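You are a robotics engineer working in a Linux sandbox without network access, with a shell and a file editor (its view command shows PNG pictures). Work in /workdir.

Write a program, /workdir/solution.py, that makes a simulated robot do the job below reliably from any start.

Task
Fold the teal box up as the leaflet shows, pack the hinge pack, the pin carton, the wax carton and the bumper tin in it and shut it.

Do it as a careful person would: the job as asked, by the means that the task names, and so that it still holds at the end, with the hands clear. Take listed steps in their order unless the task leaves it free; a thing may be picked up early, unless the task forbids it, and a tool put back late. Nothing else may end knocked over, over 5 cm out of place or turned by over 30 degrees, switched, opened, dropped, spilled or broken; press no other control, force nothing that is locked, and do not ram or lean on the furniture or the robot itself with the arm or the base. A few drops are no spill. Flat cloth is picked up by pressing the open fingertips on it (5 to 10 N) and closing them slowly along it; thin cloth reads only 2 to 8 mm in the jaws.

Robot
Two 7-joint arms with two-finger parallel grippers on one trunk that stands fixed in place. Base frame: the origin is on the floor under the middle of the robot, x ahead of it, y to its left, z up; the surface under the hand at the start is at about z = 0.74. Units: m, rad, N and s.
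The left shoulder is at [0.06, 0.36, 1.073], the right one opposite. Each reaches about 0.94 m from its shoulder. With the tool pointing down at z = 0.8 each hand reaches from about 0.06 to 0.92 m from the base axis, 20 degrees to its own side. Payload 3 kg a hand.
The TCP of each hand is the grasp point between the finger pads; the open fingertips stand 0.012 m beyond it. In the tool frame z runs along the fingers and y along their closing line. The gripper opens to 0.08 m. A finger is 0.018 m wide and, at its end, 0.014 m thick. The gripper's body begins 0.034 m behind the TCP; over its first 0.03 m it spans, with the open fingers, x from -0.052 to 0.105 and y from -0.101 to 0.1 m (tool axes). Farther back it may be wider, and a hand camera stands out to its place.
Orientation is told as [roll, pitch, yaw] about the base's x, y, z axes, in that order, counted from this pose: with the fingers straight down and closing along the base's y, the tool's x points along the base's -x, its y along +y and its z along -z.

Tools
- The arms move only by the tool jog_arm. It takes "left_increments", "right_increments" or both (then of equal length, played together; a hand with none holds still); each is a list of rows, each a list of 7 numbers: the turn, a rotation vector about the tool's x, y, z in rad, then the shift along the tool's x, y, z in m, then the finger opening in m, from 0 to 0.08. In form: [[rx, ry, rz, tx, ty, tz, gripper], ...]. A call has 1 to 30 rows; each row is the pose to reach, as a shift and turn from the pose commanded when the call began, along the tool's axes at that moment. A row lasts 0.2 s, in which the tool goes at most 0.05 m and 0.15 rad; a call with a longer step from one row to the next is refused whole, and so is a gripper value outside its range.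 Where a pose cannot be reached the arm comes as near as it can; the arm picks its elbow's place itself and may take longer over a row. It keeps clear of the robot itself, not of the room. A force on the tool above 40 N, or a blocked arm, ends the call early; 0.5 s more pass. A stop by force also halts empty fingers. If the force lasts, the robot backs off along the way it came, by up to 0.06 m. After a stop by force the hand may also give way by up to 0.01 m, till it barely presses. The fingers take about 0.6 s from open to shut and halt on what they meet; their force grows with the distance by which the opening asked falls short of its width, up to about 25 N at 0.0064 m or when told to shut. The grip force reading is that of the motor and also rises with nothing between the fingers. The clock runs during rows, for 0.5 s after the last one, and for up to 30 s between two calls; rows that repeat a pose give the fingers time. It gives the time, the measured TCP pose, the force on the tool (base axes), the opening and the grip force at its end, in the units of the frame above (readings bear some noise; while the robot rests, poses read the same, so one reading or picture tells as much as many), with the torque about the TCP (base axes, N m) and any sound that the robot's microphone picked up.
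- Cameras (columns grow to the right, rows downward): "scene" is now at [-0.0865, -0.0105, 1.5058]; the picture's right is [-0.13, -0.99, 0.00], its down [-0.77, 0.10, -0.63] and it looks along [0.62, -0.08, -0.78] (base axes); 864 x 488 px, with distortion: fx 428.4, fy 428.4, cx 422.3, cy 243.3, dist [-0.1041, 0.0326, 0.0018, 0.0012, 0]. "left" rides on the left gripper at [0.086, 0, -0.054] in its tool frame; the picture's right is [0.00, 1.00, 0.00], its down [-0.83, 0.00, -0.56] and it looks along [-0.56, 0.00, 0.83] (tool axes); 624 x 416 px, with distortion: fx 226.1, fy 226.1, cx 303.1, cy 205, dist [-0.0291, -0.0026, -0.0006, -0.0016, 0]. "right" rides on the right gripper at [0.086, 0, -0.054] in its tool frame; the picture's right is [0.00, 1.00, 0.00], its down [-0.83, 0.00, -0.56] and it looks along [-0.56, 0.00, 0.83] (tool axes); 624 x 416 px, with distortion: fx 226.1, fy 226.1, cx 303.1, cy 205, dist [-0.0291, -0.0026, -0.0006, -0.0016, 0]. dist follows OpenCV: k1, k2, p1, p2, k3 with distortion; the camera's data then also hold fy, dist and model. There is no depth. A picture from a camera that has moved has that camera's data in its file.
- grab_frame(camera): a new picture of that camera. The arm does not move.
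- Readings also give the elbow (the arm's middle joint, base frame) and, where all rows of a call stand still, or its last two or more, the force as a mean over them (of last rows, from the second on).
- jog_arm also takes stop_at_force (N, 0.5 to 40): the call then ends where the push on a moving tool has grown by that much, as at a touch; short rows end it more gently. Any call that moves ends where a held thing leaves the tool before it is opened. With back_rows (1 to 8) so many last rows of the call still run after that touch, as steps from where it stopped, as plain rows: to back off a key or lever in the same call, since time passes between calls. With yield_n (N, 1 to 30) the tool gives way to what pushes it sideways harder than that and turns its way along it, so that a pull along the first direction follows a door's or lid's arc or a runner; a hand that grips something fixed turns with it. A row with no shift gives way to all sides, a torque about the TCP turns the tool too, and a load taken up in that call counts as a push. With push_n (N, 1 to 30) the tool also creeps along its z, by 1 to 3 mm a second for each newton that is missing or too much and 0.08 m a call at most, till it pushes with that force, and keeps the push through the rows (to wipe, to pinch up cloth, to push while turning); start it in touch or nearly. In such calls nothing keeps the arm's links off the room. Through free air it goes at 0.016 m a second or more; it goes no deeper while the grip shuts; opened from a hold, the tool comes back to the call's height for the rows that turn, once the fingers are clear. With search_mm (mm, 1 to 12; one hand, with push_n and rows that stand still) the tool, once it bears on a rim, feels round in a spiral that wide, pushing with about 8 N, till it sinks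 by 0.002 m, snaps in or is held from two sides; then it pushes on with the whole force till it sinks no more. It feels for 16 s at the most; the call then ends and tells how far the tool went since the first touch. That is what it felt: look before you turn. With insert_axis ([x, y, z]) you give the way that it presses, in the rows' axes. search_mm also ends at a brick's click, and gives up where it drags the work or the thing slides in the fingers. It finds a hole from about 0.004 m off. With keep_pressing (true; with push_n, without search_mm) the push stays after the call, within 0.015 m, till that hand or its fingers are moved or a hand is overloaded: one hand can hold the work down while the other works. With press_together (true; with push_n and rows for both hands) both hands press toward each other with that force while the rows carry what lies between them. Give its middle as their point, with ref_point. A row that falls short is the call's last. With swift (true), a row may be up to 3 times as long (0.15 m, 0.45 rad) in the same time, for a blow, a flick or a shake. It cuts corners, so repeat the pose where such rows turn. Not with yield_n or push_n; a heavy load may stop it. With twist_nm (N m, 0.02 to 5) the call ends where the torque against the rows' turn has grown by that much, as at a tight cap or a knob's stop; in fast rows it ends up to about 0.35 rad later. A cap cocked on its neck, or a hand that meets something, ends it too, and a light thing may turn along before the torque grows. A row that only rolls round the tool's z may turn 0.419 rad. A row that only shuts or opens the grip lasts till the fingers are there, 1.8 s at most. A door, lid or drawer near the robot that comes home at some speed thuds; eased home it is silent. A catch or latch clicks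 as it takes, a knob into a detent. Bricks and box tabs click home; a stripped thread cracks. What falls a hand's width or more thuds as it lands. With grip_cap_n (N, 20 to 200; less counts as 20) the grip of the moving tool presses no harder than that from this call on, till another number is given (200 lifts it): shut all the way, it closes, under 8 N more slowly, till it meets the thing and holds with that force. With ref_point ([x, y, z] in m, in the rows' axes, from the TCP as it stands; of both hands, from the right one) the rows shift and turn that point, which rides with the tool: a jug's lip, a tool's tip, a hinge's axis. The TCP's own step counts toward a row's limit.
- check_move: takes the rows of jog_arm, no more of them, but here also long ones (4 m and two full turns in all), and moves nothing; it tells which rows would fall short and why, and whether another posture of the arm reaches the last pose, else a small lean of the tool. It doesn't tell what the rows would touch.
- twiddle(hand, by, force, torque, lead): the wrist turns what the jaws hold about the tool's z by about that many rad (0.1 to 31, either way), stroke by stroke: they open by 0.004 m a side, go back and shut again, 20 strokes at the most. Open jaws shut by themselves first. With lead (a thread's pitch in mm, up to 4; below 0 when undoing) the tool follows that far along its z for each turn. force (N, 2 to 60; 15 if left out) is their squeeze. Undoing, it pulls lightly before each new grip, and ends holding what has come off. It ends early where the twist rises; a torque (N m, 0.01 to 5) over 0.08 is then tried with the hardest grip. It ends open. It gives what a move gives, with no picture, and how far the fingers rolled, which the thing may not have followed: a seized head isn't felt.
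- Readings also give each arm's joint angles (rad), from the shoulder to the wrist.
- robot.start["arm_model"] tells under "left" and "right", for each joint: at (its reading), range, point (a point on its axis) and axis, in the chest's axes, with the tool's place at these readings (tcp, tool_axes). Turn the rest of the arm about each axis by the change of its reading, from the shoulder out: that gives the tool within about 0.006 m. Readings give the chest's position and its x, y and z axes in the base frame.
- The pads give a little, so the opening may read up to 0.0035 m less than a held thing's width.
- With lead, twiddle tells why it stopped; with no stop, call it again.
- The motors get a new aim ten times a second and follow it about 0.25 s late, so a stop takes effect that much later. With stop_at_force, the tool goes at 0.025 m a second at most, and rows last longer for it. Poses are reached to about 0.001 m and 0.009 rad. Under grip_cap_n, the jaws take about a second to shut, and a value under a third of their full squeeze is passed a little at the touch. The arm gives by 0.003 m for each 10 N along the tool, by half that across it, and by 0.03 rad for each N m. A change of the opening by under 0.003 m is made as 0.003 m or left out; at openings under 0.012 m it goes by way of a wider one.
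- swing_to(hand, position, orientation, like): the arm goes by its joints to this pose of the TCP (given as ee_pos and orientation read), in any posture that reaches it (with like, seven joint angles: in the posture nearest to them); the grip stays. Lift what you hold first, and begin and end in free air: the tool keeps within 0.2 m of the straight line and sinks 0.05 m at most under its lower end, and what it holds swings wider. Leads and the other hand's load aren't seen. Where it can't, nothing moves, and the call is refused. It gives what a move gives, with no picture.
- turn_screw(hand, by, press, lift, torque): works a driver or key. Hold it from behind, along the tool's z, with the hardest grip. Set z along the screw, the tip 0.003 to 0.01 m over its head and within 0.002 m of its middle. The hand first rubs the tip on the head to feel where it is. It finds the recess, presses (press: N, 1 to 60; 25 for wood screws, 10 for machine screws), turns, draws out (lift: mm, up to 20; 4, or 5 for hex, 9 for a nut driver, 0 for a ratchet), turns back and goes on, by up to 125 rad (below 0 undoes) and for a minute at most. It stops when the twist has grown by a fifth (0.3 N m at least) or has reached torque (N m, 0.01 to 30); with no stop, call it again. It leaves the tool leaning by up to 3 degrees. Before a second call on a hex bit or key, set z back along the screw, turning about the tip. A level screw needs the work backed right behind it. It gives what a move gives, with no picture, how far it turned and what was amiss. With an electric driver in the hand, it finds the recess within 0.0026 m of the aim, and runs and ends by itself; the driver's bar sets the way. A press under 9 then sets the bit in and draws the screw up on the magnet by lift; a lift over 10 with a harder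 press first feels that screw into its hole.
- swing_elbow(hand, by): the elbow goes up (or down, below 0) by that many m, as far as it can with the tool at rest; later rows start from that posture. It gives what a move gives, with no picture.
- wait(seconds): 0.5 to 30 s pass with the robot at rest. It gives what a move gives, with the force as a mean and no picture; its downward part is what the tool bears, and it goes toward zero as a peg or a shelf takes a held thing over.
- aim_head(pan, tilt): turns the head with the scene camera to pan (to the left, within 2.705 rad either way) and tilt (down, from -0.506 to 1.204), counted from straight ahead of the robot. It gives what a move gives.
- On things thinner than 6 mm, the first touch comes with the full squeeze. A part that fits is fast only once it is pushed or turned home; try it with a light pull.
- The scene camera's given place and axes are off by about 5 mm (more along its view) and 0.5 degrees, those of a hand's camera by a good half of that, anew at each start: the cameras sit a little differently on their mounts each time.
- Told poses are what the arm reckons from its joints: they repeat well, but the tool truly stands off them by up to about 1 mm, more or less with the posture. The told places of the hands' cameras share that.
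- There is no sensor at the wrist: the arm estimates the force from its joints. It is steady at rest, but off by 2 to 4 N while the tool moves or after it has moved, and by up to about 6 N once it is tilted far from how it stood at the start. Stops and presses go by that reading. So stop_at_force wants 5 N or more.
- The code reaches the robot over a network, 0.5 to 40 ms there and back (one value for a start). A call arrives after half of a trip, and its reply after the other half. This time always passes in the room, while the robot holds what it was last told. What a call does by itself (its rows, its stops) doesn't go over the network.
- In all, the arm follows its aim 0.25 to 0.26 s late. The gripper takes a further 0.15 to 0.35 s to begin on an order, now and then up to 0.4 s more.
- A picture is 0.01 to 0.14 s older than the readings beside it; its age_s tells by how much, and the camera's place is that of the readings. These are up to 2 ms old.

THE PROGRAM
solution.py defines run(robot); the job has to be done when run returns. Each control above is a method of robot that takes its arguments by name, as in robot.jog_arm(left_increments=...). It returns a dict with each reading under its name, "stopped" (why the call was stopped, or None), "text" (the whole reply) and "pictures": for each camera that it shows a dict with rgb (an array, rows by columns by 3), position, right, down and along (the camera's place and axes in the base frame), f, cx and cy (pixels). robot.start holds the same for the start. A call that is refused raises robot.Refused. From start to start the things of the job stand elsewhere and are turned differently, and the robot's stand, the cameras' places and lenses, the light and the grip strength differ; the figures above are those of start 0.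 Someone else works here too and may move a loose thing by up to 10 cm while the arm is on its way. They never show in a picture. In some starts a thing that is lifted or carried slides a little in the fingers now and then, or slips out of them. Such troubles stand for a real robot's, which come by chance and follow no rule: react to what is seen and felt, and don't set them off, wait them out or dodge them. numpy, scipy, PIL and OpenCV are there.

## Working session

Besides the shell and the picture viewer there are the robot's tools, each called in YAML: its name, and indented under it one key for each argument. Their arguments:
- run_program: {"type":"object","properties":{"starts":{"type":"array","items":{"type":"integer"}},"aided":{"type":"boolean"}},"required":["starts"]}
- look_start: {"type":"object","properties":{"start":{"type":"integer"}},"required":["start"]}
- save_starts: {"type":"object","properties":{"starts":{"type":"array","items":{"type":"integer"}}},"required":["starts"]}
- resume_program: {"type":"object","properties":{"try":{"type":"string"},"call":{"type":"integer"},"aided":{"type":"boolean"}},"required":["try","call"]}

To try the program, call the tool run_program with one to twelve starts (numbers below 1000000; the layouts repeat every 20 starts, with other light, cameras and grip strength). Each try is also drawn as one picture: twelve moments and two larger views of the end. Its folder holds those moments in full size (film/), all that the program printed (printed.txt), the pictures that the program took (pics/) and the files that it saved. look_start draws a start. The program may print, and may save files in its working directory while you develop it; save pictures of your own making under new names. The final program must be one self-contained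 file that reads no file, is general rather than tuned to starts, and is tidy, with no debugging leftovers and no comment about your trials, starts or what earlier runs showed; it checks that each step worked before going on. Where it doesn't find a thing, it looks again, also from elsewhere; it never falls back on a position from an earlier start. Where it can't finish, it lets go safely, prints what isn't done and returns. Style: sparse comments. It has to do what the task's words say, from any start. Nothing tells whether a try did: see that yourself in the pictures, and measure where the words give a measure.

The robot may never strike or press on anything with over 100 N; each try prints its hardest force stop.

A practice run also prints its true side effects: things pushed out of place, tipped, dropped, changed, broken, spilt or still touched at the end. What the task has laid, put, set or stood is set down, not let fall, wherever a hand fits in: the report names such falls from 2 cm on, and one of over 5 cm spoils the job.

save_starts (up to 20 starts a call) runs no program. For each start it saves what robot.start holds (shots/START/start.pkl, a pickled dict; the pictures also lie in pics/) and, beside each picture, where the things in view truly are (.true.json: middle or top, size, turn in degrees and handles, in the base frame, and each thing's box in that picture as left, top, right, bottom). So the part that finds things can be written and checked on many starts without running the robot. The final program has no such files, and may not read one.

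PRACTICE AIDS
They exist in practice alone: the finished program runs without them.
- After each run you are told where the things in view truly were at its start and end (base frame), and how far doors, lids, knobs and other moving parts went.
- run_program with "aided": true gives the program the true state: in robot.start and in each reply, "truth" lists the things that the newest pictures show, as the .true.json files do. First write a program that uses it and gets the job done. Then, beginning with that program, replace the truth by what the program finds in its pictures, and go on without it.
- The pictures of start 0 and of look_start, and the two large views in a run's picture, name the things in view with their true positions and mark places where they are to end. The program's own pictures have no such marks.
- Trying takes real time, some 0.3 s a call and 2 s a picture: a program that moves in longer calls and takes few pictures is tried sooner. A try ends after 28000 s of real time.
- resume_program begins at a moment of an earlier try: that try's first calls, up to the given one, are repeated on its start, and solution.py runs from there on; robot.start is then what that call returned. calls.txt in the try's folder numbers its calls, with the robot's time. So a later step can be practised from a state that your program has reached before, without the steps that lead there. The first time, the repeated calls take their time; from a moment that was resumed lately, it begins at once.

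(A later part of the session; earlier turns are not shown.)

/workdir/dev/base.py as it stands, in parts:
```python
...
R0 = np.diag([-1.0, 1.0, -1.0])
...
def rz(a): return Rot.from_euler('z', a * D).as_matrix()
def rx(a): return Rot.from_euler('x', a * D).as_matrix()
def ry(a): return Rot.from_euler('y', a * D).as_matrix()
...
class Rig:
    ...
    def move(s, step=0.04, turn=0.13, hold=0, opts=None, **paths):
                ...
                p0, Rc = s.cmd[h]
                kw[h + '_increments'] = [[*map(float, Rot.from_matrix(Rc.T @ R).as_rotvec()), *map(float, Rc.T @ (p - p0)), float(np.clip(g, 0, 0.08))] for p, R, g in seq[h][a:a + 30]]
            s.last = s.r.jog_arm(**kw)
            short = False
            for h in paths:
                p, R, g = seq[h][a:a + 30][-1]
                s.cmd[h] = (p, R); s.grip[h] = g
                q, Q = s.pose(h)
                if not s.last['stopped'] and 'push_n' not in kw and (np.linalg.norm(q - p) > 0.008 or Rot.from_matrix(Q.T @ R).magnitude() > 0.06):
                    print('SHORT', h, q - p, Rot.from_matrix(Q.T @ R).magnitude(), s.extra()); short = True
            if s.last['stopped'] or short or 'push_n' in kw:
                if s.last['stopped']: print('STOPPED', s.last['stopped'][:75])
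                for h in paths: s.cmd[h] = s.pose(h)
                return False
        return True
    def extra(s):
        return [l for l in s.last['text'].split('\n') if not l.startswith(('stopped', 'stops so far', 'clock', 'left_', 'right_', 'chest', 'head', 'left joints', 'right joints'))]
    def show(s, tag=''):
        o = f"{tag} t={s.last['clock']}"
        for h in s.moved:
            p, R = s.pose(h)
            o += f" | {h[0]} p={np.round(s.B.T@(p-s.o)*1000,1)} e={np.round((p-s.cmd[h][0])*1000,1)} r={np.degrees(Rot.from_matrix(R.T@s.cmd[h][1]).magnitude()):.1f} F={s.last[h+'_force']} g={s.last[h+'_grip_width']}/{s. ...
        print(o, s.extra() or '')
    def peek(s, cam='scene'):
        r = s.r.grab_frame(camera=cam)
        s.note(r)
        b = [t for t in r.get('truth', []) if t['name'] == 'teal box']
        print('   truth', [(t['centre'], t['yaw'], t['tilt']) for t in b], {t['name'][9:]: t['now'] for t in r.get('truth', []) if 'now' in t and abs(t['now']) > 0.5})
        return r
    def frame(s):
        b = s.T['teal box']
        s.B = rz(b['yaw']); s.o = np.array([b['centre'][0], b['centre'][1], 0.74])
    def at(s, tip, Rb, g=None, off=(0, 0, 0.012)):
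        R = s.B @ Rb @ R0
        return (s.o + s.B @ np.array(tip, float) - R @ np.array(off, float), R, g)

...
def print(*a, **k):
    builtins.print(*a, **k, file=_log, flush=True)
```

```bash
cd /workdir; cat runs/009*/log.txt || ls runs/009*
```

```text
above t=6.3 | r p=[ 0.3  0.5 23.4] e=[ 0.3  0.5 -0.6] r=0.1 F=[0.5, -0.7, 1.5] g=0.0/28.6 
z 0.005 t=7.7 | r p=[ 0.6 -0.1 17.1] e=[ 0.6 -0.1  0.1] r=0.1 F=[0.4, -1.0, 2.2] g=0.0/29.0 
z 0.004 t=8.6 | r p=[ 0.6 -0.1 16.1] e=[ 0.6 -0.1  0.1] r=0.1 F=[0.7, -1.1, 2.3] g=0.0/28.2 
z 0.003 t=9.5 | r p=[ 0.5 -0.3 15.2] e=[ 0.5 -0.3  0.2] r=0.1 F=[0.8, -1.3, 2.1] g=0.0/29.0 
z 0.002 t=10.5 | r p=[ 0.5 -0.3 15. ] e=[ 0.5 -0.3  1. ] r=0.1 F=[0.4, -1.7, 4.7] g=0.0/29.1 
z 0.001 t=11.4 | r p=[ 0.5 -0.3 15. ] e=[ 0.5 -0.3  2. ] r=0.1 F=[-0.5, -2.2, 7.6] g=0.0/29.1 
z 0.0 t=12.4 | r p=[ 0.5 -0.3 15. ] e=[ 0.5 -0.3  3. ] r=0.1 F=[-1.4, -2.7, 10.2] g=0.0/28.4 
z -0.001 t=13.3 | r p=[ 0.6 -0.3 15. ] e=[ 0.6 -0.3  4. ] r=0.1 F=[-2.1, -3.2, 12.9] g=0.0/29.3 
z -0.002 t=14.3 | r p=[ 0.6 -0.3 14.9] e=[ 0.6 -0.3  4.9] r=0.1 F=[-2.9, -3.7, 15.4] g=0.0/29.0 
z -0.003 t=15.2 | r p=[ 0.6 -0.3 14.9] e=[ 0.6 -0.3  5.9] r=0.2 F=[-1.3, -4.4, 17.3] g=0.0/29.0 
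z 0.01 t=17.0 | r p=[-0.1  0.  21.5] e=[-0.1  0.  -0.5] r=0.1 F=[0.6, -1.4, 0.4] g=0.0/28.6 
STOPPED stopped in row 6 (right hand): the force on the tool changed by as much as 
touch t=18.8 | r p=[ 0.4 -0.2 15. ] e=[0. 0. 0.] r=0.0 F=[-0.2, -1.8, 2.1] g=0.0/28.5 
lift t=19.7 | r p=[-0.2  0.4 24.9] e=[-0.6  0.6 -0.1] r=0.0 F=[0.5, -0.8, -0.5] g=0.0/28.6 
STOPPED stopped in row 7 (right hand): the force on the tool changed by as much as 
touch t=21.7 | r p=[ 0.3 -0.3 15.2] e=[0. 0. 0.] r=0.0 F=[0.5, -1.1, 1.2] g=0.0/29.1 
press t=23.2 | r p=[ 0.4 -0.2 15. ] e=[0. 0. 0.] r=0.0 F=[-3.5, -3.3, 14.2] g=0.0/28.7 
stay t=24.4 | r p=[ 0.4 -0.2 15. ] e=[0. 0. 0.] r=0.0 F=[-3.5, -3.2, 14.3] g=0.0/28.8 
lift t=25.3 | r p=[ 0.1 -0.2 29.4] e=[-0.3  0.  -5.6] r=0.1 F=[1.5, -0.9, 0.5] g=0.0/28.3 
   truth [([0.463, -0.128, 0.742], 2.0, 0)] {}
above t=27.9 | r p=[-111.3    1.    21.2] e=[ 0.4  1.  -0. ] r=0.2 F=[0.5, -0.6, 0.9] g=0.072/0.0 
down t=29.4 | r p=[-111.2    1.1   13.8] e=[0.5 1.1 2.6] r=0.5 F=[1.0, -2.3, 7.1] g=0.072/0.0 
close t=31.1 | r p=[-111.3    1.5   14. ] e=[0.4 1.5 2.8] r=0.4 F=[-0.7, -0.2, 7.5] g=0.0646/2.9 
   truth [([0.465, -0.128, 0.741], 2.0, 0)] {}
roll 2 0.0646 t=32.3 | r p=[-110.7    0.6   15.8] e=[0.3 0.6 2.2] r=0.5 F=[-0.4, -2.0, 6.5] g=0.0605/0.1 
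   truth [([0.467, -0.128, 0.741], 2.0, 0)] {'left side': 1.3}
roll 5 0.0644 t=33.5 | r p=[-109.6    0.7   18.3] e=[0.5 0.7 2.3] r=0.4 F=[-1.1, -1.8, 4.2] g=0.0603/0.0 
   truth [([0.468, -0.128, 0.741], 2.0, 0)] {'left side': 1.3}
roll 10 0.0639 t=34.9 | r p=[-107.8    1.    21.8] e=[0.5 1.  2. ] r=0.6 F=[-1.4, -2.4, 3.8] g=0.0603/0.1 
   truth [([0.468, -0.128, 0.741], 2.0, 0)] {'left side': 1.3}
roll 15 0.0630 t=36.3 | r p=[-106.     1.1   25.6] e=[-0.   1.1  2.2] r=0.4 F=[-1.0, -2.4, 4.3] g=0.0603/0.0 
   truth [([0.468, -0.128, 0.741], 2.0, 0)] {'left side': 1.3}
roll 20 0.0618 t=37.7 | r p=[-102.7    1.1   28.3] e=[0.5 1.1 1.7] r=0.2 F=[0.2, -1.9, 3.6] g=0.0569/0.1 
   truth [([0.467, -0.128, 0.741], 2.0, 0)] {'left side': 1.3}
roll 25 0.0602 t=39.1 | r p=[-99.6   1.1  31.1] e=[0.4 1.1 1.6] r=0.5 F=[-1.5, -1.6, 5.2] g=0.0569/0.0 
   truth [([0.468, -0.128, 0.741], 2.0, 0)] {'left side': 1.3}
   truth [([0.468, -0.128, 0.742], 2.0, 0)] {'left side': 1.3}
   truth [([0.468, -0.128, 0.742], 2.0, 0)] {'left side': 1.3}
   truth [([0.468, -0.128, 0.742], 2.0, 0)] {'left side': 1.3}
   truth [([0.468, -0.128, 0.742], 2.0, 0)] {'left side': 1.3}
above t=55.6 | r p=[112.1  -0.6  21.6] e=[ 0.4 -0.6  0.4] r=0.2 F=[0.3, -0.3, -0.1] g=0.072/0.0 
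down t=57.2 | r p=[112.4  -0.7  14. ] e=[ 0.7 -0.7  2.8] r=0.5 F=[-0.6, -1.8, 8.2] g=0.0723/0.7 
close t=58.9 | r p=[112.8  -0.4  14.1] e=[ 1.  -0.4  2.9] r=0.2 F=[-0.5, -1.4, 8.4] g=0.0644/0.8 
   truth [([0.466, -0.127, 0.741], 2.0, 0)] {'left side': 1.2}
roll 2 0.0644 t=60.1 | r p=[111.7  -0.2  16. ] e=[ 0.6 -0.2  2.4] r=0.6 F=[0.0, -1.3, 6.2] g=0.0605/0.1 
   truth [([0.465, -0.127, 0.741], 2.0, 0)] {'left side': 1.2}
roll 5 0.0642 t=61.3 | r p=[110.6  -0.2  18. ] e=[ 0.4 -0.1  2. ] r=0.4 F=[0.6, -1.6, 4.8] g=0.0605/0.0 
   truth [([0.465, -0.127, 0.741], 2.0, 0)] {'left side': 1.2}
roll 10 0.0637 t=62.7 | r p=[109.    0.1  21.7] e=[0.6 0.1 1.9] r=0.4 F=[-1.0, -0.4, 4.0] g=0.0605/0.2 
   truth [([0.464, -0.127, 0.741], 2.0, 0)] {'left side': 1.2}
roll 15 0.0628 t=64.1 | r p=[106.7  -0.2  25.4] e=[ 0.6 -0.2  2.1] r=0.6 F=[1.1, -1.6, 4.6] g=0.0603/0.0 
   truth [([0.464, -0.127, 0.741], 2.0, 0)] {'left side': 1.2}
roll 20 0.0616 t=65.5 | r p=[103.7  -0.   28.1] e=[ 0.4 -0.   1.5] r=0.6 F=[1.3, -1.4, 4.8] g=0.0569/0.2 
   truth [([0.465, -0.127, 0.741], 2.0, 0)] {'left side': 1.2}
roll 25 0.0600 t=66.8 | r p=[99.7 -0.4 31.2] e=[-0.4 -0.4  1.7] r=0.4 F=[0.7, -0.8, 4.9] g=0.0569/0.1 
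   truth [([0.464, -0.127, 0.741], 2.0, 0)] {'left side': 1.2}
   truth [([0.463, -0.127, 0.741], 2.0, 0)] {'left side': 1.2}
   truth [([0.463, -0.127, 0.741], 2.0, 0)] {'left side': 1.2}
   truth [([0.463, -0.127, 0.741], 2.0, 0)] {'left side': 1.2}
```

```bash
cd /workdir; cat dev/base.py > solution.py; cat >> solution.py <<'E'

def run(robot):
    g = Rig(robot); g.frame(); at = g.at
    g.move(left=[([0.35, 0.45, 1.15], R0, None)])
    for sg, dz, w0, sq in ((-1, 0.009, 0.066, 0.003), (1, 0.007, 0.066, 0.003)):
        g.peek('scene'); g.frame()
        def P(r, w, u, z, gr=None):
            return at((sg * u, 0, z), ry(-sg * r) @ rz(90), gr or w, (0, sg * (w / 2 + (0.014 if r > 0 else 0)), 0.012))
        u0 = 0.1455 + 0.002 - w0
        g.move(right=[P(-1.2, w0, u0, 0.08), P(-1.2, w0, u0, 0.010)]); g.show('above')
        g.move(right=[P(-1.2, w0, u0, 0.003 - dz)], step=0.002); g.show('down')
        g.move(right=[(None, None, w0 - 0.006)], hold=3); g.show('close'); g.peek('right')
        w = g.last['right_grip_width']
        uc = u0 + (w0 - w) / 2 - 0.014
        for r in (2, 5, 10, 15, 20, 25):
            d = w + 0.014 - 0.049
            chord = d * np.cos(r * D) + np.sqrt(0.049 ** 2 - (d * np.sin(r * D)) ** 2) - 0.014
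            g.move(right=[P(r, chord, uc, 0.003 - dz, chord - sq)], turn=0.03, hold=1); g.show(f'roll {r} {chord:.4f}'); g.peek('right')
        g.move(right=[(g.cmd['right'][0] + [0, 0, dz + 0.008], None, None)]); g.peek('right')
        g.move(right=[(None, None, 0.08), (g.cmd['right'][0] + [0, 0, 0.05], None, None)], hold=2); g.peek('right')
        robot.wait(seconds=10); g.peek('right')
E
```

```text
(no output)
```

run_program:
  starts: [19]
  aided: true

```text
start 19: the program ran to its end; ended at 61 s after 47 calls; force stops 1, the hardest at 46 N; side effects: none; picture: runs/010_start19/film.png
truly, at the start (base frame, m): teal box middle [0.463, -0.129, 0.741], turned 2.0 degrees; hinge pack middle [0.762, -0.076, 0.75], turned -93.0 degrees; teal box inside top [0.463, -0.127, 0.743], turned 2.0 degrees; pin carton middle [0.67, 0.16, 0.75], turned -141.0 degrees; wax carton middle [0.761, 0.145, 0.749], turned -106.0 degrees; bumper tin middle [0.653, -0.069, 0.75], turned -151.0 degrees; leaflet middle [0.504, 0.347, 0.873], turned 2.0 degrees; teal box right lid wing middle [0.565, 0.096, 0.741], turned to 0.0 degrees (shut 90.0, open 0.0); teal box right front ear middle [0.588, -0.236, 0.741], turned to -0.0 degrees (shut 90.0, open 0.0); teal box lid flap middle [0.451, 0.19, 0.741], turned to 0.0 degrees (shut 90.0, open 0.0); teal box lid middle [0.455, 0.089, 0.741], turned to 0.0 degrees (shut 90.0, open 0.0); teal box inner wall middle [0.47, -0.295, 0.741], turned to -0.0 degrees (shut 90.0, open 0.0); teal box wall top middle [0.469, -0.268, 0.741], turned to -0.0 degrees (shut 90.0, open 0.0); teal box right back ear middle [0.58, -0.013, 0.741], turned to 0.0 degrees (shut 90.0, open 0.0); teal box front wall middle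 [0.467, -0.24, 0.741], turned to -0.0 degrees (shut 90.0, open 0.0); teal box right side middle [0.584, -0.124, 0.741], turned to 0.0 degrees (shut 90.0, open 0.0)
truly, at the end (base frame, m): teal box middle [0.465, -0.128, 0.742], turned 2.0 degrees; hinge pack middle [0.762, -0.076, 0.75], turned -93.0 degrees; teal box inside top [0.465, -0.127, 0.743], turned 2.0 degrees; pin carton middle [0.67, 0.16, 0.75], turned -141.0 degrees; wax carton middle [0.761, 0.145, 0.749], turned -106.0 degrees; bumper tin middle [0.653, -0.069, 0.75], turned -151.0 degrees; teal box right side middle [0.586, -0.124, 0.744], turned to 5.1 degrees (shut 90.0, open 0.0); teal box right back ear middle [0.582, -0.013, 0.744], turned to 0.1 degrees (shut 90.0, open 0.0); teal box right front ear middle [0.591, -0.236, 0.744], turned to 0.0 degrees (shut 90.0, open 0.0); teal box back wall middle [0.461, -0.017, 0.742], turned to -0.0 degrees (shut 90.0, open 0.0); teal box front wall middle [0.47, -0.24, 0.742], turned to 0.0 degrees (shut 90.0, open 0.0); teal box wall top middle [0.471, -0.267, 0.742], turned to -0.0 degrees (shut 90.0, open 0.0); teal box inner wall middle [0.472, -0.295, 0.742], turned to -0.0 degrees (shut 90.0, open 0.0); teal box right lid wing middle [0.568, 0.096, 0.742], turned to 0.0 degrees (shut 90.0, open 0.0); teal box left side middle [0.344, -0.133, 0.742], turned to 1.0 degrees (shut 90.0, open 0.0); teal box lid middle [0.457, 0.089, 0.741], turned to 0.0 degrees (shut 90.0, open 0.0)
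truly, parts that move: teal box right lid wing turns from 90 (shut) to 0 (open) degrees: 0 at the start, 0 to 0 on the way, 0 at the end; teal box right front ear turns from 90 (shut) to 0 (open) degrees: -0 at the start, -0 to -0 on the way, 0 at the end; teal box lid flap turns from 90 (shut) to 0 (open) degrees: 0 at the start, 0 to 0 on the way, 0 at the end; teal box lid turns from 90 (shut) to 0 (open) degrees: 0 at the start, 0 to 0 on the way, 0 at the end; teal box inner wall turns from 90 (shut) to 0 (open) degrees: -0 at the start, -0 to -0 on the way, -0 at the end; teal box wall top turns from 90 (shut) to 0 (open) degrees: -0 at the start, -0 to -0 on the way, -0 at the end; teal box right back ear turns from 90 (shut) to 0 (open) degrees: 0 at the start, 0 to 0.1 on the way, 0.1 at the end; teal box front wall turns from 90 (shut) to 0 (open) degrees: -0 at the start, -0 to -0 on the way, 0 at the end
```

```bash
cd /workdir; cat runs/010*/log.txt
```

```text
   truth [([0.463, -0.129, 0.741], 2.0, 0)] {}
above t=6.2 | r p=[-114.7    1.    21.3] e=[-0.  1. -0.] r=0.2 F=[0.3, -1.5, 0.6] g=0.066/0.0 
SHORT right [0.0001 0.0006 0.0083] 0.011230194131627364 []
down t=8.3 | r p=[-114.6    0.6   13.6] e=[0. 0. 0.] r=0.0 F=[-4.6, -6.4, 24.3] g=0.0654/0.0 
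close t=10.1 | r p=[-114.1    1.    13.7] e=[0.5 0.4 0.1] r=0.3 F=[-3.4, -6.2, 23.5] g=0.0624/6.8 
   truth [([0.464, -0.128, 0.741], 2.0, 0)] {}
STOPPED stopped in row 4 (right hand): the force on the tool passed its limit at 46
roll 2 0.0624 t=11.3 | r p=[-112.     0.1   15. ] e=[0. 0. 0.] r=0.0 F=[0.0, -0.6, 0.9] g=0.0595/0.1 
   truth [([0.467, -0.128, 0.741], 2.0, 0)] {'left side': 1.0}
roll 5 0.0622 t=12.9 | r p=[-111.     1.1   17.1] e=[2.1 1.2 7.2] r=1.0 F=[3.9, -3.7, 18.8] g=0.0594/0.9 
   truth [([0.467, -0.128, 0.741], 2.0, 0)] {'left side': 1.0}
roll 10 0.0618 t=14.3 | r p=[-109.4    1.5   20.1] e=[1.9 1.6 6.5] r=1.1 F=[0.3, -2.3, 18.2] g=0.0588/0.0 
   truth [([0.467, -0.128, 0.741], 2.0, 0)] {'left side': 1.0}
roll 15 0.0610 t=15.7 | r p=[-107.5    1.2   23.1] e=[1.6 1.2 6. ] r=1.2 F=[0.1, -2.2, 17.7] g=0.0588/0.1 
   truth [([0.467, -0.128, 0.741], 2.0, 0)] {'left side': 1.0}
roll 20 0.0598 t=17.6 | r p=[-105.5    1.5   26.3] e=[0.9 1.5 6. ] r=0.8 F=[-2.0, -2.1, 20.6] g=0.0566/0.1 
   truth [([0.466, -0.128, 0.741], 2.0, 0)] {'left side': 1.0}
roll 25 0.0584 t=19.0 | r p=[-102.7    1.6   29.3] e=[0.6 1.6 6.2] r=0.6 F=[-2.1, -2.2, 20.3] g=0.0563/0.1 
   truth [([0.466, -0.128, 0.741], 2.0, 0)] {'left side': 1.0}
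   truth [([0.466, -0.128, 0.742], 2.0, 0)] {'left side': 1.0}
   truth [([0.466, -0.128, 0.742], 2.0, 0)] {'left side': 1.0}
   truth [([0.466, -0.128, 0.742], 2.0, 0)] {'left side': 1.0}
   truth [([0.466, -0.128, 0.742], 2.0, 0)] {'left side': 1.0}
above t=34.8 | r p=[113.8   2.6  17.8] e=[-1.1  2.6 -3.5] r=0.8 F=[0.0, -0.9, -0.4] g=0.0658/0.1 
down t=36.7 | r p=[114.1   2.6  13.5] e=[-0.8  2.6  6.2] r=0.8 F=[-7.9, -5.7, 22.4] g=0.066/1.0 
close t=38.5 | r p=[114.9   2.7  13.4] e=[0.  2.7 6.1] r=0.9 F=[-4.7, -4.5, 21.2] g=0.0614/4.5 
   truth [([0.466, -0.128, 0.741], 2.0, 0)] {'left side': 1.0}
roll 2 0.0614 t=39.6 | r p=[114.5   2.9  14.9] e=[0.3 2.9 5.3] r=1.5 F=[-0.9, -2.2, 18.5] g=0.0612/10.1 
   truth [([0.466, -0.128, 0.741], 2.0, 0)] {'right side': 3.3, 'left side': 1.0}
roll 5 0.0612 t=40.8 | r p=[113.6   2.7  16.9] e=[0.3 2.7 5.1] r=1.6 F=[0.2, -3.0, 15.3] g=0.0611/10.1 
   truth [([0.466, -0.128, 0.741], 2.0, 0)] {'right side': 7.1, 'left side': 1.0}
roll 10 0.0608 t=42.2 | r p=[111.9   2.6  19.9] e=[0.3 2.6 4.4] r=1.6 F=[3.6, -3.4, 15.8] g=0.0606/7.8 
   truth [([0.466, -0.128, 0.741], 2.0, 0)] {'right side': 13.9, 'left side': 1.0}
roll 15 0.0600 t=44.1 | r p=[109.7   2.7  23.4] e=[0.4 2.7 4.4] r=1.4 F=[3.9, -1.8, 15.5] g=0.0597/10.7 
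   truth [([0.466, -0.128, 0.741], 2.0, 0)] {'right side': 21.6, 'left side': 1.0}
roll 20 0.0590 t=45.5 | r p=[106.3   2.7  26.2] e=[-0.4  2.7  4.1] r=1.0 F=[2.9, -2.1, 14.8] g=0.056/0.0 
   truth [([0.467, -0.128, 0.741], 2.0, 0)] {'right side': 5.1, 'left side': 1.0}
roll 25 0.0576 t=46.9 | r p=[103.6   2.4  29.2] e=[0.  2.4 4.2] r=1.0 F=[5.2, -2.5, 15.0] g=0.0555/0.1 
   truth [([0.467, -0.128, 0.741], 2.0, 0)] {'right side': 5.1, 'left side': 1.0}
   truth [([0.465, -0.128, 0.742], 2.0, 0)] {'right side': 5.1, 'left side': 1.0}
   truth [([0.465, -0.128, 0.742], 2.0, 0)] {'right side': 5.1, 'left side': 1.0}
   truth [([0.465, -0.128, 0.742], 2.0, 0)] {'right side': 5.1, 'left side': 1.0}
```

```bash
cd /workdir; python3 - <<'E'
s=open('dev/base.py').read()
s=s.replace("np.linalg.norm(q - p) > 0.008 or","'out of reach' in s.last['text'] or np.linalg.norm(q - p) > 0.014 or")
s=s.replace("""    def extra(s):""","""    def probe(s, **paths):
        kw = {}
        for h, v in paths.items():
            p0, Rc = s.cmd[h]
            kw[h + '_increments'] = [[*map(float, Rot.from_matrix(Rc.T @ R).as_rotvec()), *map(float, Rc.T @ (p - p0)), float(g)] for p, R, g in v]
        return s.r.check_move(**kw)
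    def extra(s):""")
open('dev/base.py','w').write(s)
E
cat dev/base.py > solution.py; cat >> solution.py <<'E'

def run(robot):
    g = Rig(robot); g.frame(); at = g.at
    g.move(left=[at((0.0, 0.15, 0.15), rz(-90), 0)], right=[at((-0.1, -0.15, 0.15), rz(90), 0)])
    for t in (0, 10, 20):
        for uh, up in ((-0.02, -0.16), (-0.02, -0.09), (0.02, 0.16), (0.02, 0.09)):
            r = g.probe(left=[at((uh, 0.15, 0.003), rx(-t) @ rz(-90), 0), at((uh, 0.0, 0.003), rx(-t) @ rz(-90), 0)], right=[at((up, -0.15, 0.003), rx(t) @ rz(90), 0), at((up, 0.0, 0.003), rx(t) @ rz(90), 0)])
            print('P', t, uh, up, r['text'][:330].replace('\n', ' | '))
    print(r.keys())
    RL = rx(-15) @ rz(-90); RR = rx(15) @ rz(90)
    off = (0, -0.014, 0.012)
    g.move(left=[at((0.0, 0.08, 0.02), RL, 0.08, (0.009, 0, 0.012))], right=[at((-0.155, -0.04, 0.02), RR, 0, (0.009, -0.014, 0.012))]); g.show('above')
    g.move(left=[at((0.0, 0.06, 0.008), RL, 0.08, (0.009, 0, 0.012)), at((0.0, 0.06, -0.003), RL, 0.08, (0.009, 0, 0.012))], step=0.003); g.show('hold')
    P = lambda u, z: at((u, -0.04, z), RR, 0, (0.009, -0.014, 0.012))
    g.move(right=[P(-0.152, 0.004), P(-0.152, 0.0)], step=0.003); g.show('low')
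    L = 0.0445
    g.move(right=[P(-0.0965 - L, 0.0)], step=0.003); g.show('in')
    g.move(right=[P(-0.0965 - L * np.cos(a * D), 0.046 * np.sin(a * D)) for a in np.arange(5, 41, 5)]); g.show('arc'); g.peek('right')
    g.move(right=[P(-0.15, 0.02)], step=0.01); g.peek('right')
    for u in (-0.115, -0.098, -0.088, -0.078, -0.068):
        g.move(right=[P(-0.15, 0.005), P(-0.135, 0.005), P(u, 0.022)], hold=1, step=0.008); g.show(f'push {u}'); g.peek('right')
        g.move(right=[P(-0.15, 0.02)], hold=2, step=0.01); g.peek('right')
    robot.wait(seconds=20); g.peek('right')
E
```

```text
(no output)
```

run_program:
  starts: [19]
  aided: true

```text
start 19: the program ran to its end; ended at 65 s after 43 calls; force stops 0; side effects: spares is still touched; picture: runs/011_start19/film.png
truly, at the start (base frame, m): teal box middle [0.463, -0.129, 0.741], turned 2.0 degrees; hinge pack middle [0.762, -0.076, 0.75], turned -93.0 degrees; teal box inside top [0.463, -0.127, 0.743], turned 2.0 degrees; pin carton middle [0.67, 0.16, 0.75], turned -141.0 degrees; wax carton middle [0.761, 0.145, 0.749], turned -106.0 degrees; bumper tin middle [0.653, -0.069, 0.75], turned -151.0 degrees; leaflet middle [0.504, 0.347, 0.873], turned 2.0 degrees; teal box right lid wing middle [0.565, 0.096, 0.741], turned to 0.0 degrees (shut 90.0, open 0.0); teal box right front ear middle [0.588, -0.236, 0.741], turned to -0.0 degrees (shut 90.0, open 0.0); teal box lid flap middle [0.451, 0.19, 0.741], turned to 0.0 degrees (shut 90.0, open 0.0); teal box lid middle [0.455, 0.089, 0.741], turned to 0.0 degrees (shut 90.0, open 0.0); teal box inner wall middle [0.47, -0.295, 0.741], turned to -0.0 degrees (shut 90.0, open 0.0); teal box wall top middle [0.469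, -0.268, 0.741], turned to -0.0 degrees (shut 90.0, open 0.0); teal box right back ear middle [0.58, -0.013, 0.741], turned to 0.0 degrees (shut 90.0, open 0.0); teal box front wall middle [0.467, -0.24, 0.741], turned to -0.0 degrees (shut 90.0, open 0.0); teal box right side middle [0.584, -0.124, 0.741], turned to 0.0 degrees (shut 90.0, open 0.0)
truly, at the end (base frame, m): teal box middle [0.469, -0.128, 0.741], turned 3.0 degrees; hinge pack middle [0.762, -0.076, 0.75], turned -93.0 degrees; teal box inside top [0.469, -0.126, 0.743], turned 3.0 degrees; pin carton middle [0.67, 0.16, 0.75], turned -141.0 degrees; wax carton middle [0.761, 0.145, 0.749], turned -106.0 degrees; bumper tin middle [0.653, -0.069, 0.75], turned -151.0 degrees; teal box back wall middle [0.464, -0.017, 0.741], turned to -0.0 degrees (shut 90.0, open 0.0); teal box left side middle [0.348, -0.134, 0.742], turned to 0.1 degrees (shut 90.0, open 0.0); teal box left front ear middle [0.354, -0.246, 0.742], turned to 0.0 degrees (shut 90.0, open 0.0); teal box left back ear middle [0.343, -0.023, 0.742], turned to 0.0 degrees (shut 90.0, open 0.0); teal box right side middle [0.59, -0.122, 0.742], turned to 0.0 degrees (shut 90.0, open 0.0); teal box right back ear middle [0.585, -0.012, 0.742], turned to 0.0 degrees (shut 90.0, open 0.0); teal box lid middle [0.459, 0.089, 0.741], turned to 0.0 degrees (shut 90.0, open 0.0); teal box front wall middle [0.475, -0.239, 0.742], turned to 0.0 degrees (shut 90.0, open 0.0); teal box wall top middle [0.476, -0.267, 0.742], turned to -0.0 degrees (shut 90.0, open 0.0); teal box left lid wing middle [0.348, 0.087, 0.742], turned to 0.0 degrees (shut 90.0, open 0.0)
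truly, parts that move: teal box right lid wing turns from 90 (shut) to 0 (open) degrees: 0 at the start, 0 to 0 on the way, 0 at the end; teal box right front ear turns from 90 (shut) to 0 (open) degrees: -0 at the start, -0 to -0 on the way, -0 at the end; teal box lid flap turns from 90 (shut) to 0 (open) degrees: 0 at the start, 0 to 0 on the way, 0 at the end; teal box lid turns from 90 (shut) to 0 (open) degrees: 0 at the start, 0 to 0 on the way, 0 at the end; teal box inner wall turns from 90 (shut) to 0 (open) degrees: -0 at the start, -0 to -0 on the way, -0 at the end; teal box wall top turns from 90 (shut) to 0 (open) degrees: -0 at the start, -0 to -0 on the way, -0 at the end; teal box right back ear turns from 90 (shut) to 0 (open) degrees: 0 at the start, 0 to 0 on the way, 0 at the end; teal box front wall turns from 90 (shut) to 0 (open) degrees: -0 at the start, -0 to -0 on the way, 0 at the end
```

```bash
cd /workdir; cat runs/011*/log.txt
```

```text
P 0 -0.02 -0.16 every row is in reach
P 0 -0.02 -0.09 left hand would fall short: row 2 (row 2: the arm would meet the other arm; short by 0.031 m and 0.0 rad; another posture of the arm reaches the last pose) | right hand would fall short: row 2 (row 2: the arm would meet the other arm; short by 0.031 m and 0.0 rad; another posture of the arm reaches the last pose)
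P 0 0.02 0.16 left hand would fall short: row 2 (row 2: the arm would meet the other arm; short by 0.021 m and 0.0 rad; another posture of the arm reaches the last pose) | right hand would fall short: row 2 (row 2: the arm would meet the other arm; short by 0.024 m and 0.0 rad; another posture of the arm reaches the last pose)
P 0 0.02 0.09 left hand would fall short: row 2 (row 2: the arm would meet the other arm; short by 0.043 m and 0.0 rad; another posture of the arm reaches the last pose) | right hand would fall short: row 2 (row 2: the arm would meet the other arm; short by 0.021 m and 0.0 rad; another posture of the arm reaches the last pose)
P 10 -0.02 -0.16 right hand would fall short: row 2 (row 2: the arm would meet the other arm; short by 0.03 m and 0.0 rad; another posture of the arm reaches the last pose)
P 10 -0.02 -0.09 every row is in reach
P 10 0.02 0.16 left hand would fall short: row 2 (row 2: the arm would meet the other arm; short by 0.049 m and 0.0 rad; another posture of the arm reaches the last pose)
P 10 0.02 0.09 every row is in reach
P 20 -0.02 -0.16 every row is in reach
P 20 -0.02 -0.09 left hand would fall short: row 2 (row 2: the arm would meet the other arm; short by 0.011 m and 0.0 rad; another posture of the arm reaches the last pose)
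P 20 0.02 0.16 every row is in reach
P 20 0.02 0.09 left hand would fall short: row 2 (row 2: the arm would meet the other arm; short by 0.025 m and 0.0 rad; another posture of the arm reaches the last pose)
dict_keys(['stopped', 'text', 'left hand would fall short', 'truth', 'pictures'])
above t=5.5 | l p=[-0.2 75.2 33.5] e=[-0.2  0.7 -0.4] r=0.3 F=[0.0, 0.6, -0.8] g=0.08/0.1 | r p=[-168.9  -33.6   33.7] e=[ 0.1  0.8 -0.2] r=0.2 F=[0.7, -1.9, 0.2] g=0.0/28.8 
hold t=8.4 | l p=[-0.3 54.4 17.5] e=[-0.3  0.   6.6] r=0.3 F=[-4.2, 4.5, 15.5] g=0.0798/0.1 
STOPPED stopped in row 4 (right hand): the arm was blocked (forearm on the other ar
low t=10.2 | r p=[-168.3  -34.2   28.6] e=[0. 0. 0.] r=0.0 F=[0.8, -1.9, 1.6] g=0.0/28.5 ['the right forearm leant on something, up to 22 N']
in t=12.5 | r p=[-155.2  -34.5   14.1] e=[-0.2 -0.1  0.2] r=0.3 F=[0.7, -1.0, 1.1] g=0.0/29.1 ['the right forearm leant on something, up to 23 N']
arc t=15.0 | r p=[-145.   -33.9   43.3] e=[-0.4  0.5 -0.2] r=0.2 F=[0.4, -0.5, -0.4] g=0.0/28.4 ['the right forearm leant on something, up to 12 N']
   truth [([0.467, -0.127, 0.741], 3.0, 0)] {}
   truth [([0.467, -0.127, 0.741], 3.0, 0)] {}
push -0.115 t=21.7 | r p=[-128.9  -34.3   36.2] e=[0.1 0.1 0.3] r=0.3 F=[0.2, -0.7, -1.1] g=0.0/28.8 
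   truth [([0.467, -0.128, 0.741], 3.0, 0)] {}
   truth [([0.467, -0.128, 0.741], 3.0, 0)] {}
push -0.098 t=26.8 | r p=[-111.9  -34.4   36.2] e=[0.1 0.  0.3] r=0.2 F=[1.5, -0.2, -0.2] g=0.0/29.0 
   truth [([0.468, -0.128, 0.741], 3.0, 0)] {}
   truth [([0.468, -0.128, 0.741], 3.0, 0)] {}
push -0.088 t=32.3 | r p=[-102.   -34.5   36.3] e=[ 0.  -0.   0.4] r=0.2 F=[-0.3, -1.3, 0.3] g=0.0/28.2 
   truth [([0.469, -0.128, 0.741], 3.0, 0)] {}
   truth [([0.469, -0.128, 0.741], 3.0, 0)] {}
SHORT right [-0.0139 -0.0004 -0.0036] 0.003181085658685313 ['right hand out of reach, approached as far as the arm can: row 11 (row 11: the arm would meet the other arm; short by 0.007 m and 0.0 rad)']
push -0.078 t=37.5 | r p=[-105.9  -34.3   32.3] e=[0. 0. 0.] r=0.0 F=[-0.1, -1.9, -1.2] g=0.0/29.0 ['right hand out of reach, approached as far as the arm can: row 11 (row 11: the arm would meet the other arm; short by 0.007 m and 0.0 rad)']
   truth [([0.469, -0.128, 0.741], 3.0, 0)] {}
   truth [([0.469, -0.128, 0.741], 3.0, 0)] {}
SHORT right [-0.0376 -0.0012 -0.0096] 0.003181085658685313 ['right hand out of reach, approached as far as the arm can: row 9 (row 9: the arm would meet the other arm; short by 0.008 m and 0.0 rad)']
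push -0.068 t=42.1 | r p=[-119.6  -34.3   26.3] e=[0. 0. 0.] r=0.0 F=[-0.8, -0.6, 0.2] g=0.0/28.1 ['right hand out of reach, approached as far as the arm can: row 9 (row 9: the arm would meet the other arm; short by 0.008 m and 0.0 rad)']
   truth [([0.469, -0.128, 0.741], 3.0, 0)] {}
   truth [([0.469, -0.128, 0.741], 3.0, 0)] {}
   truth [([0.469, -0.128, 0.741], 3.0, 0)] {}
```

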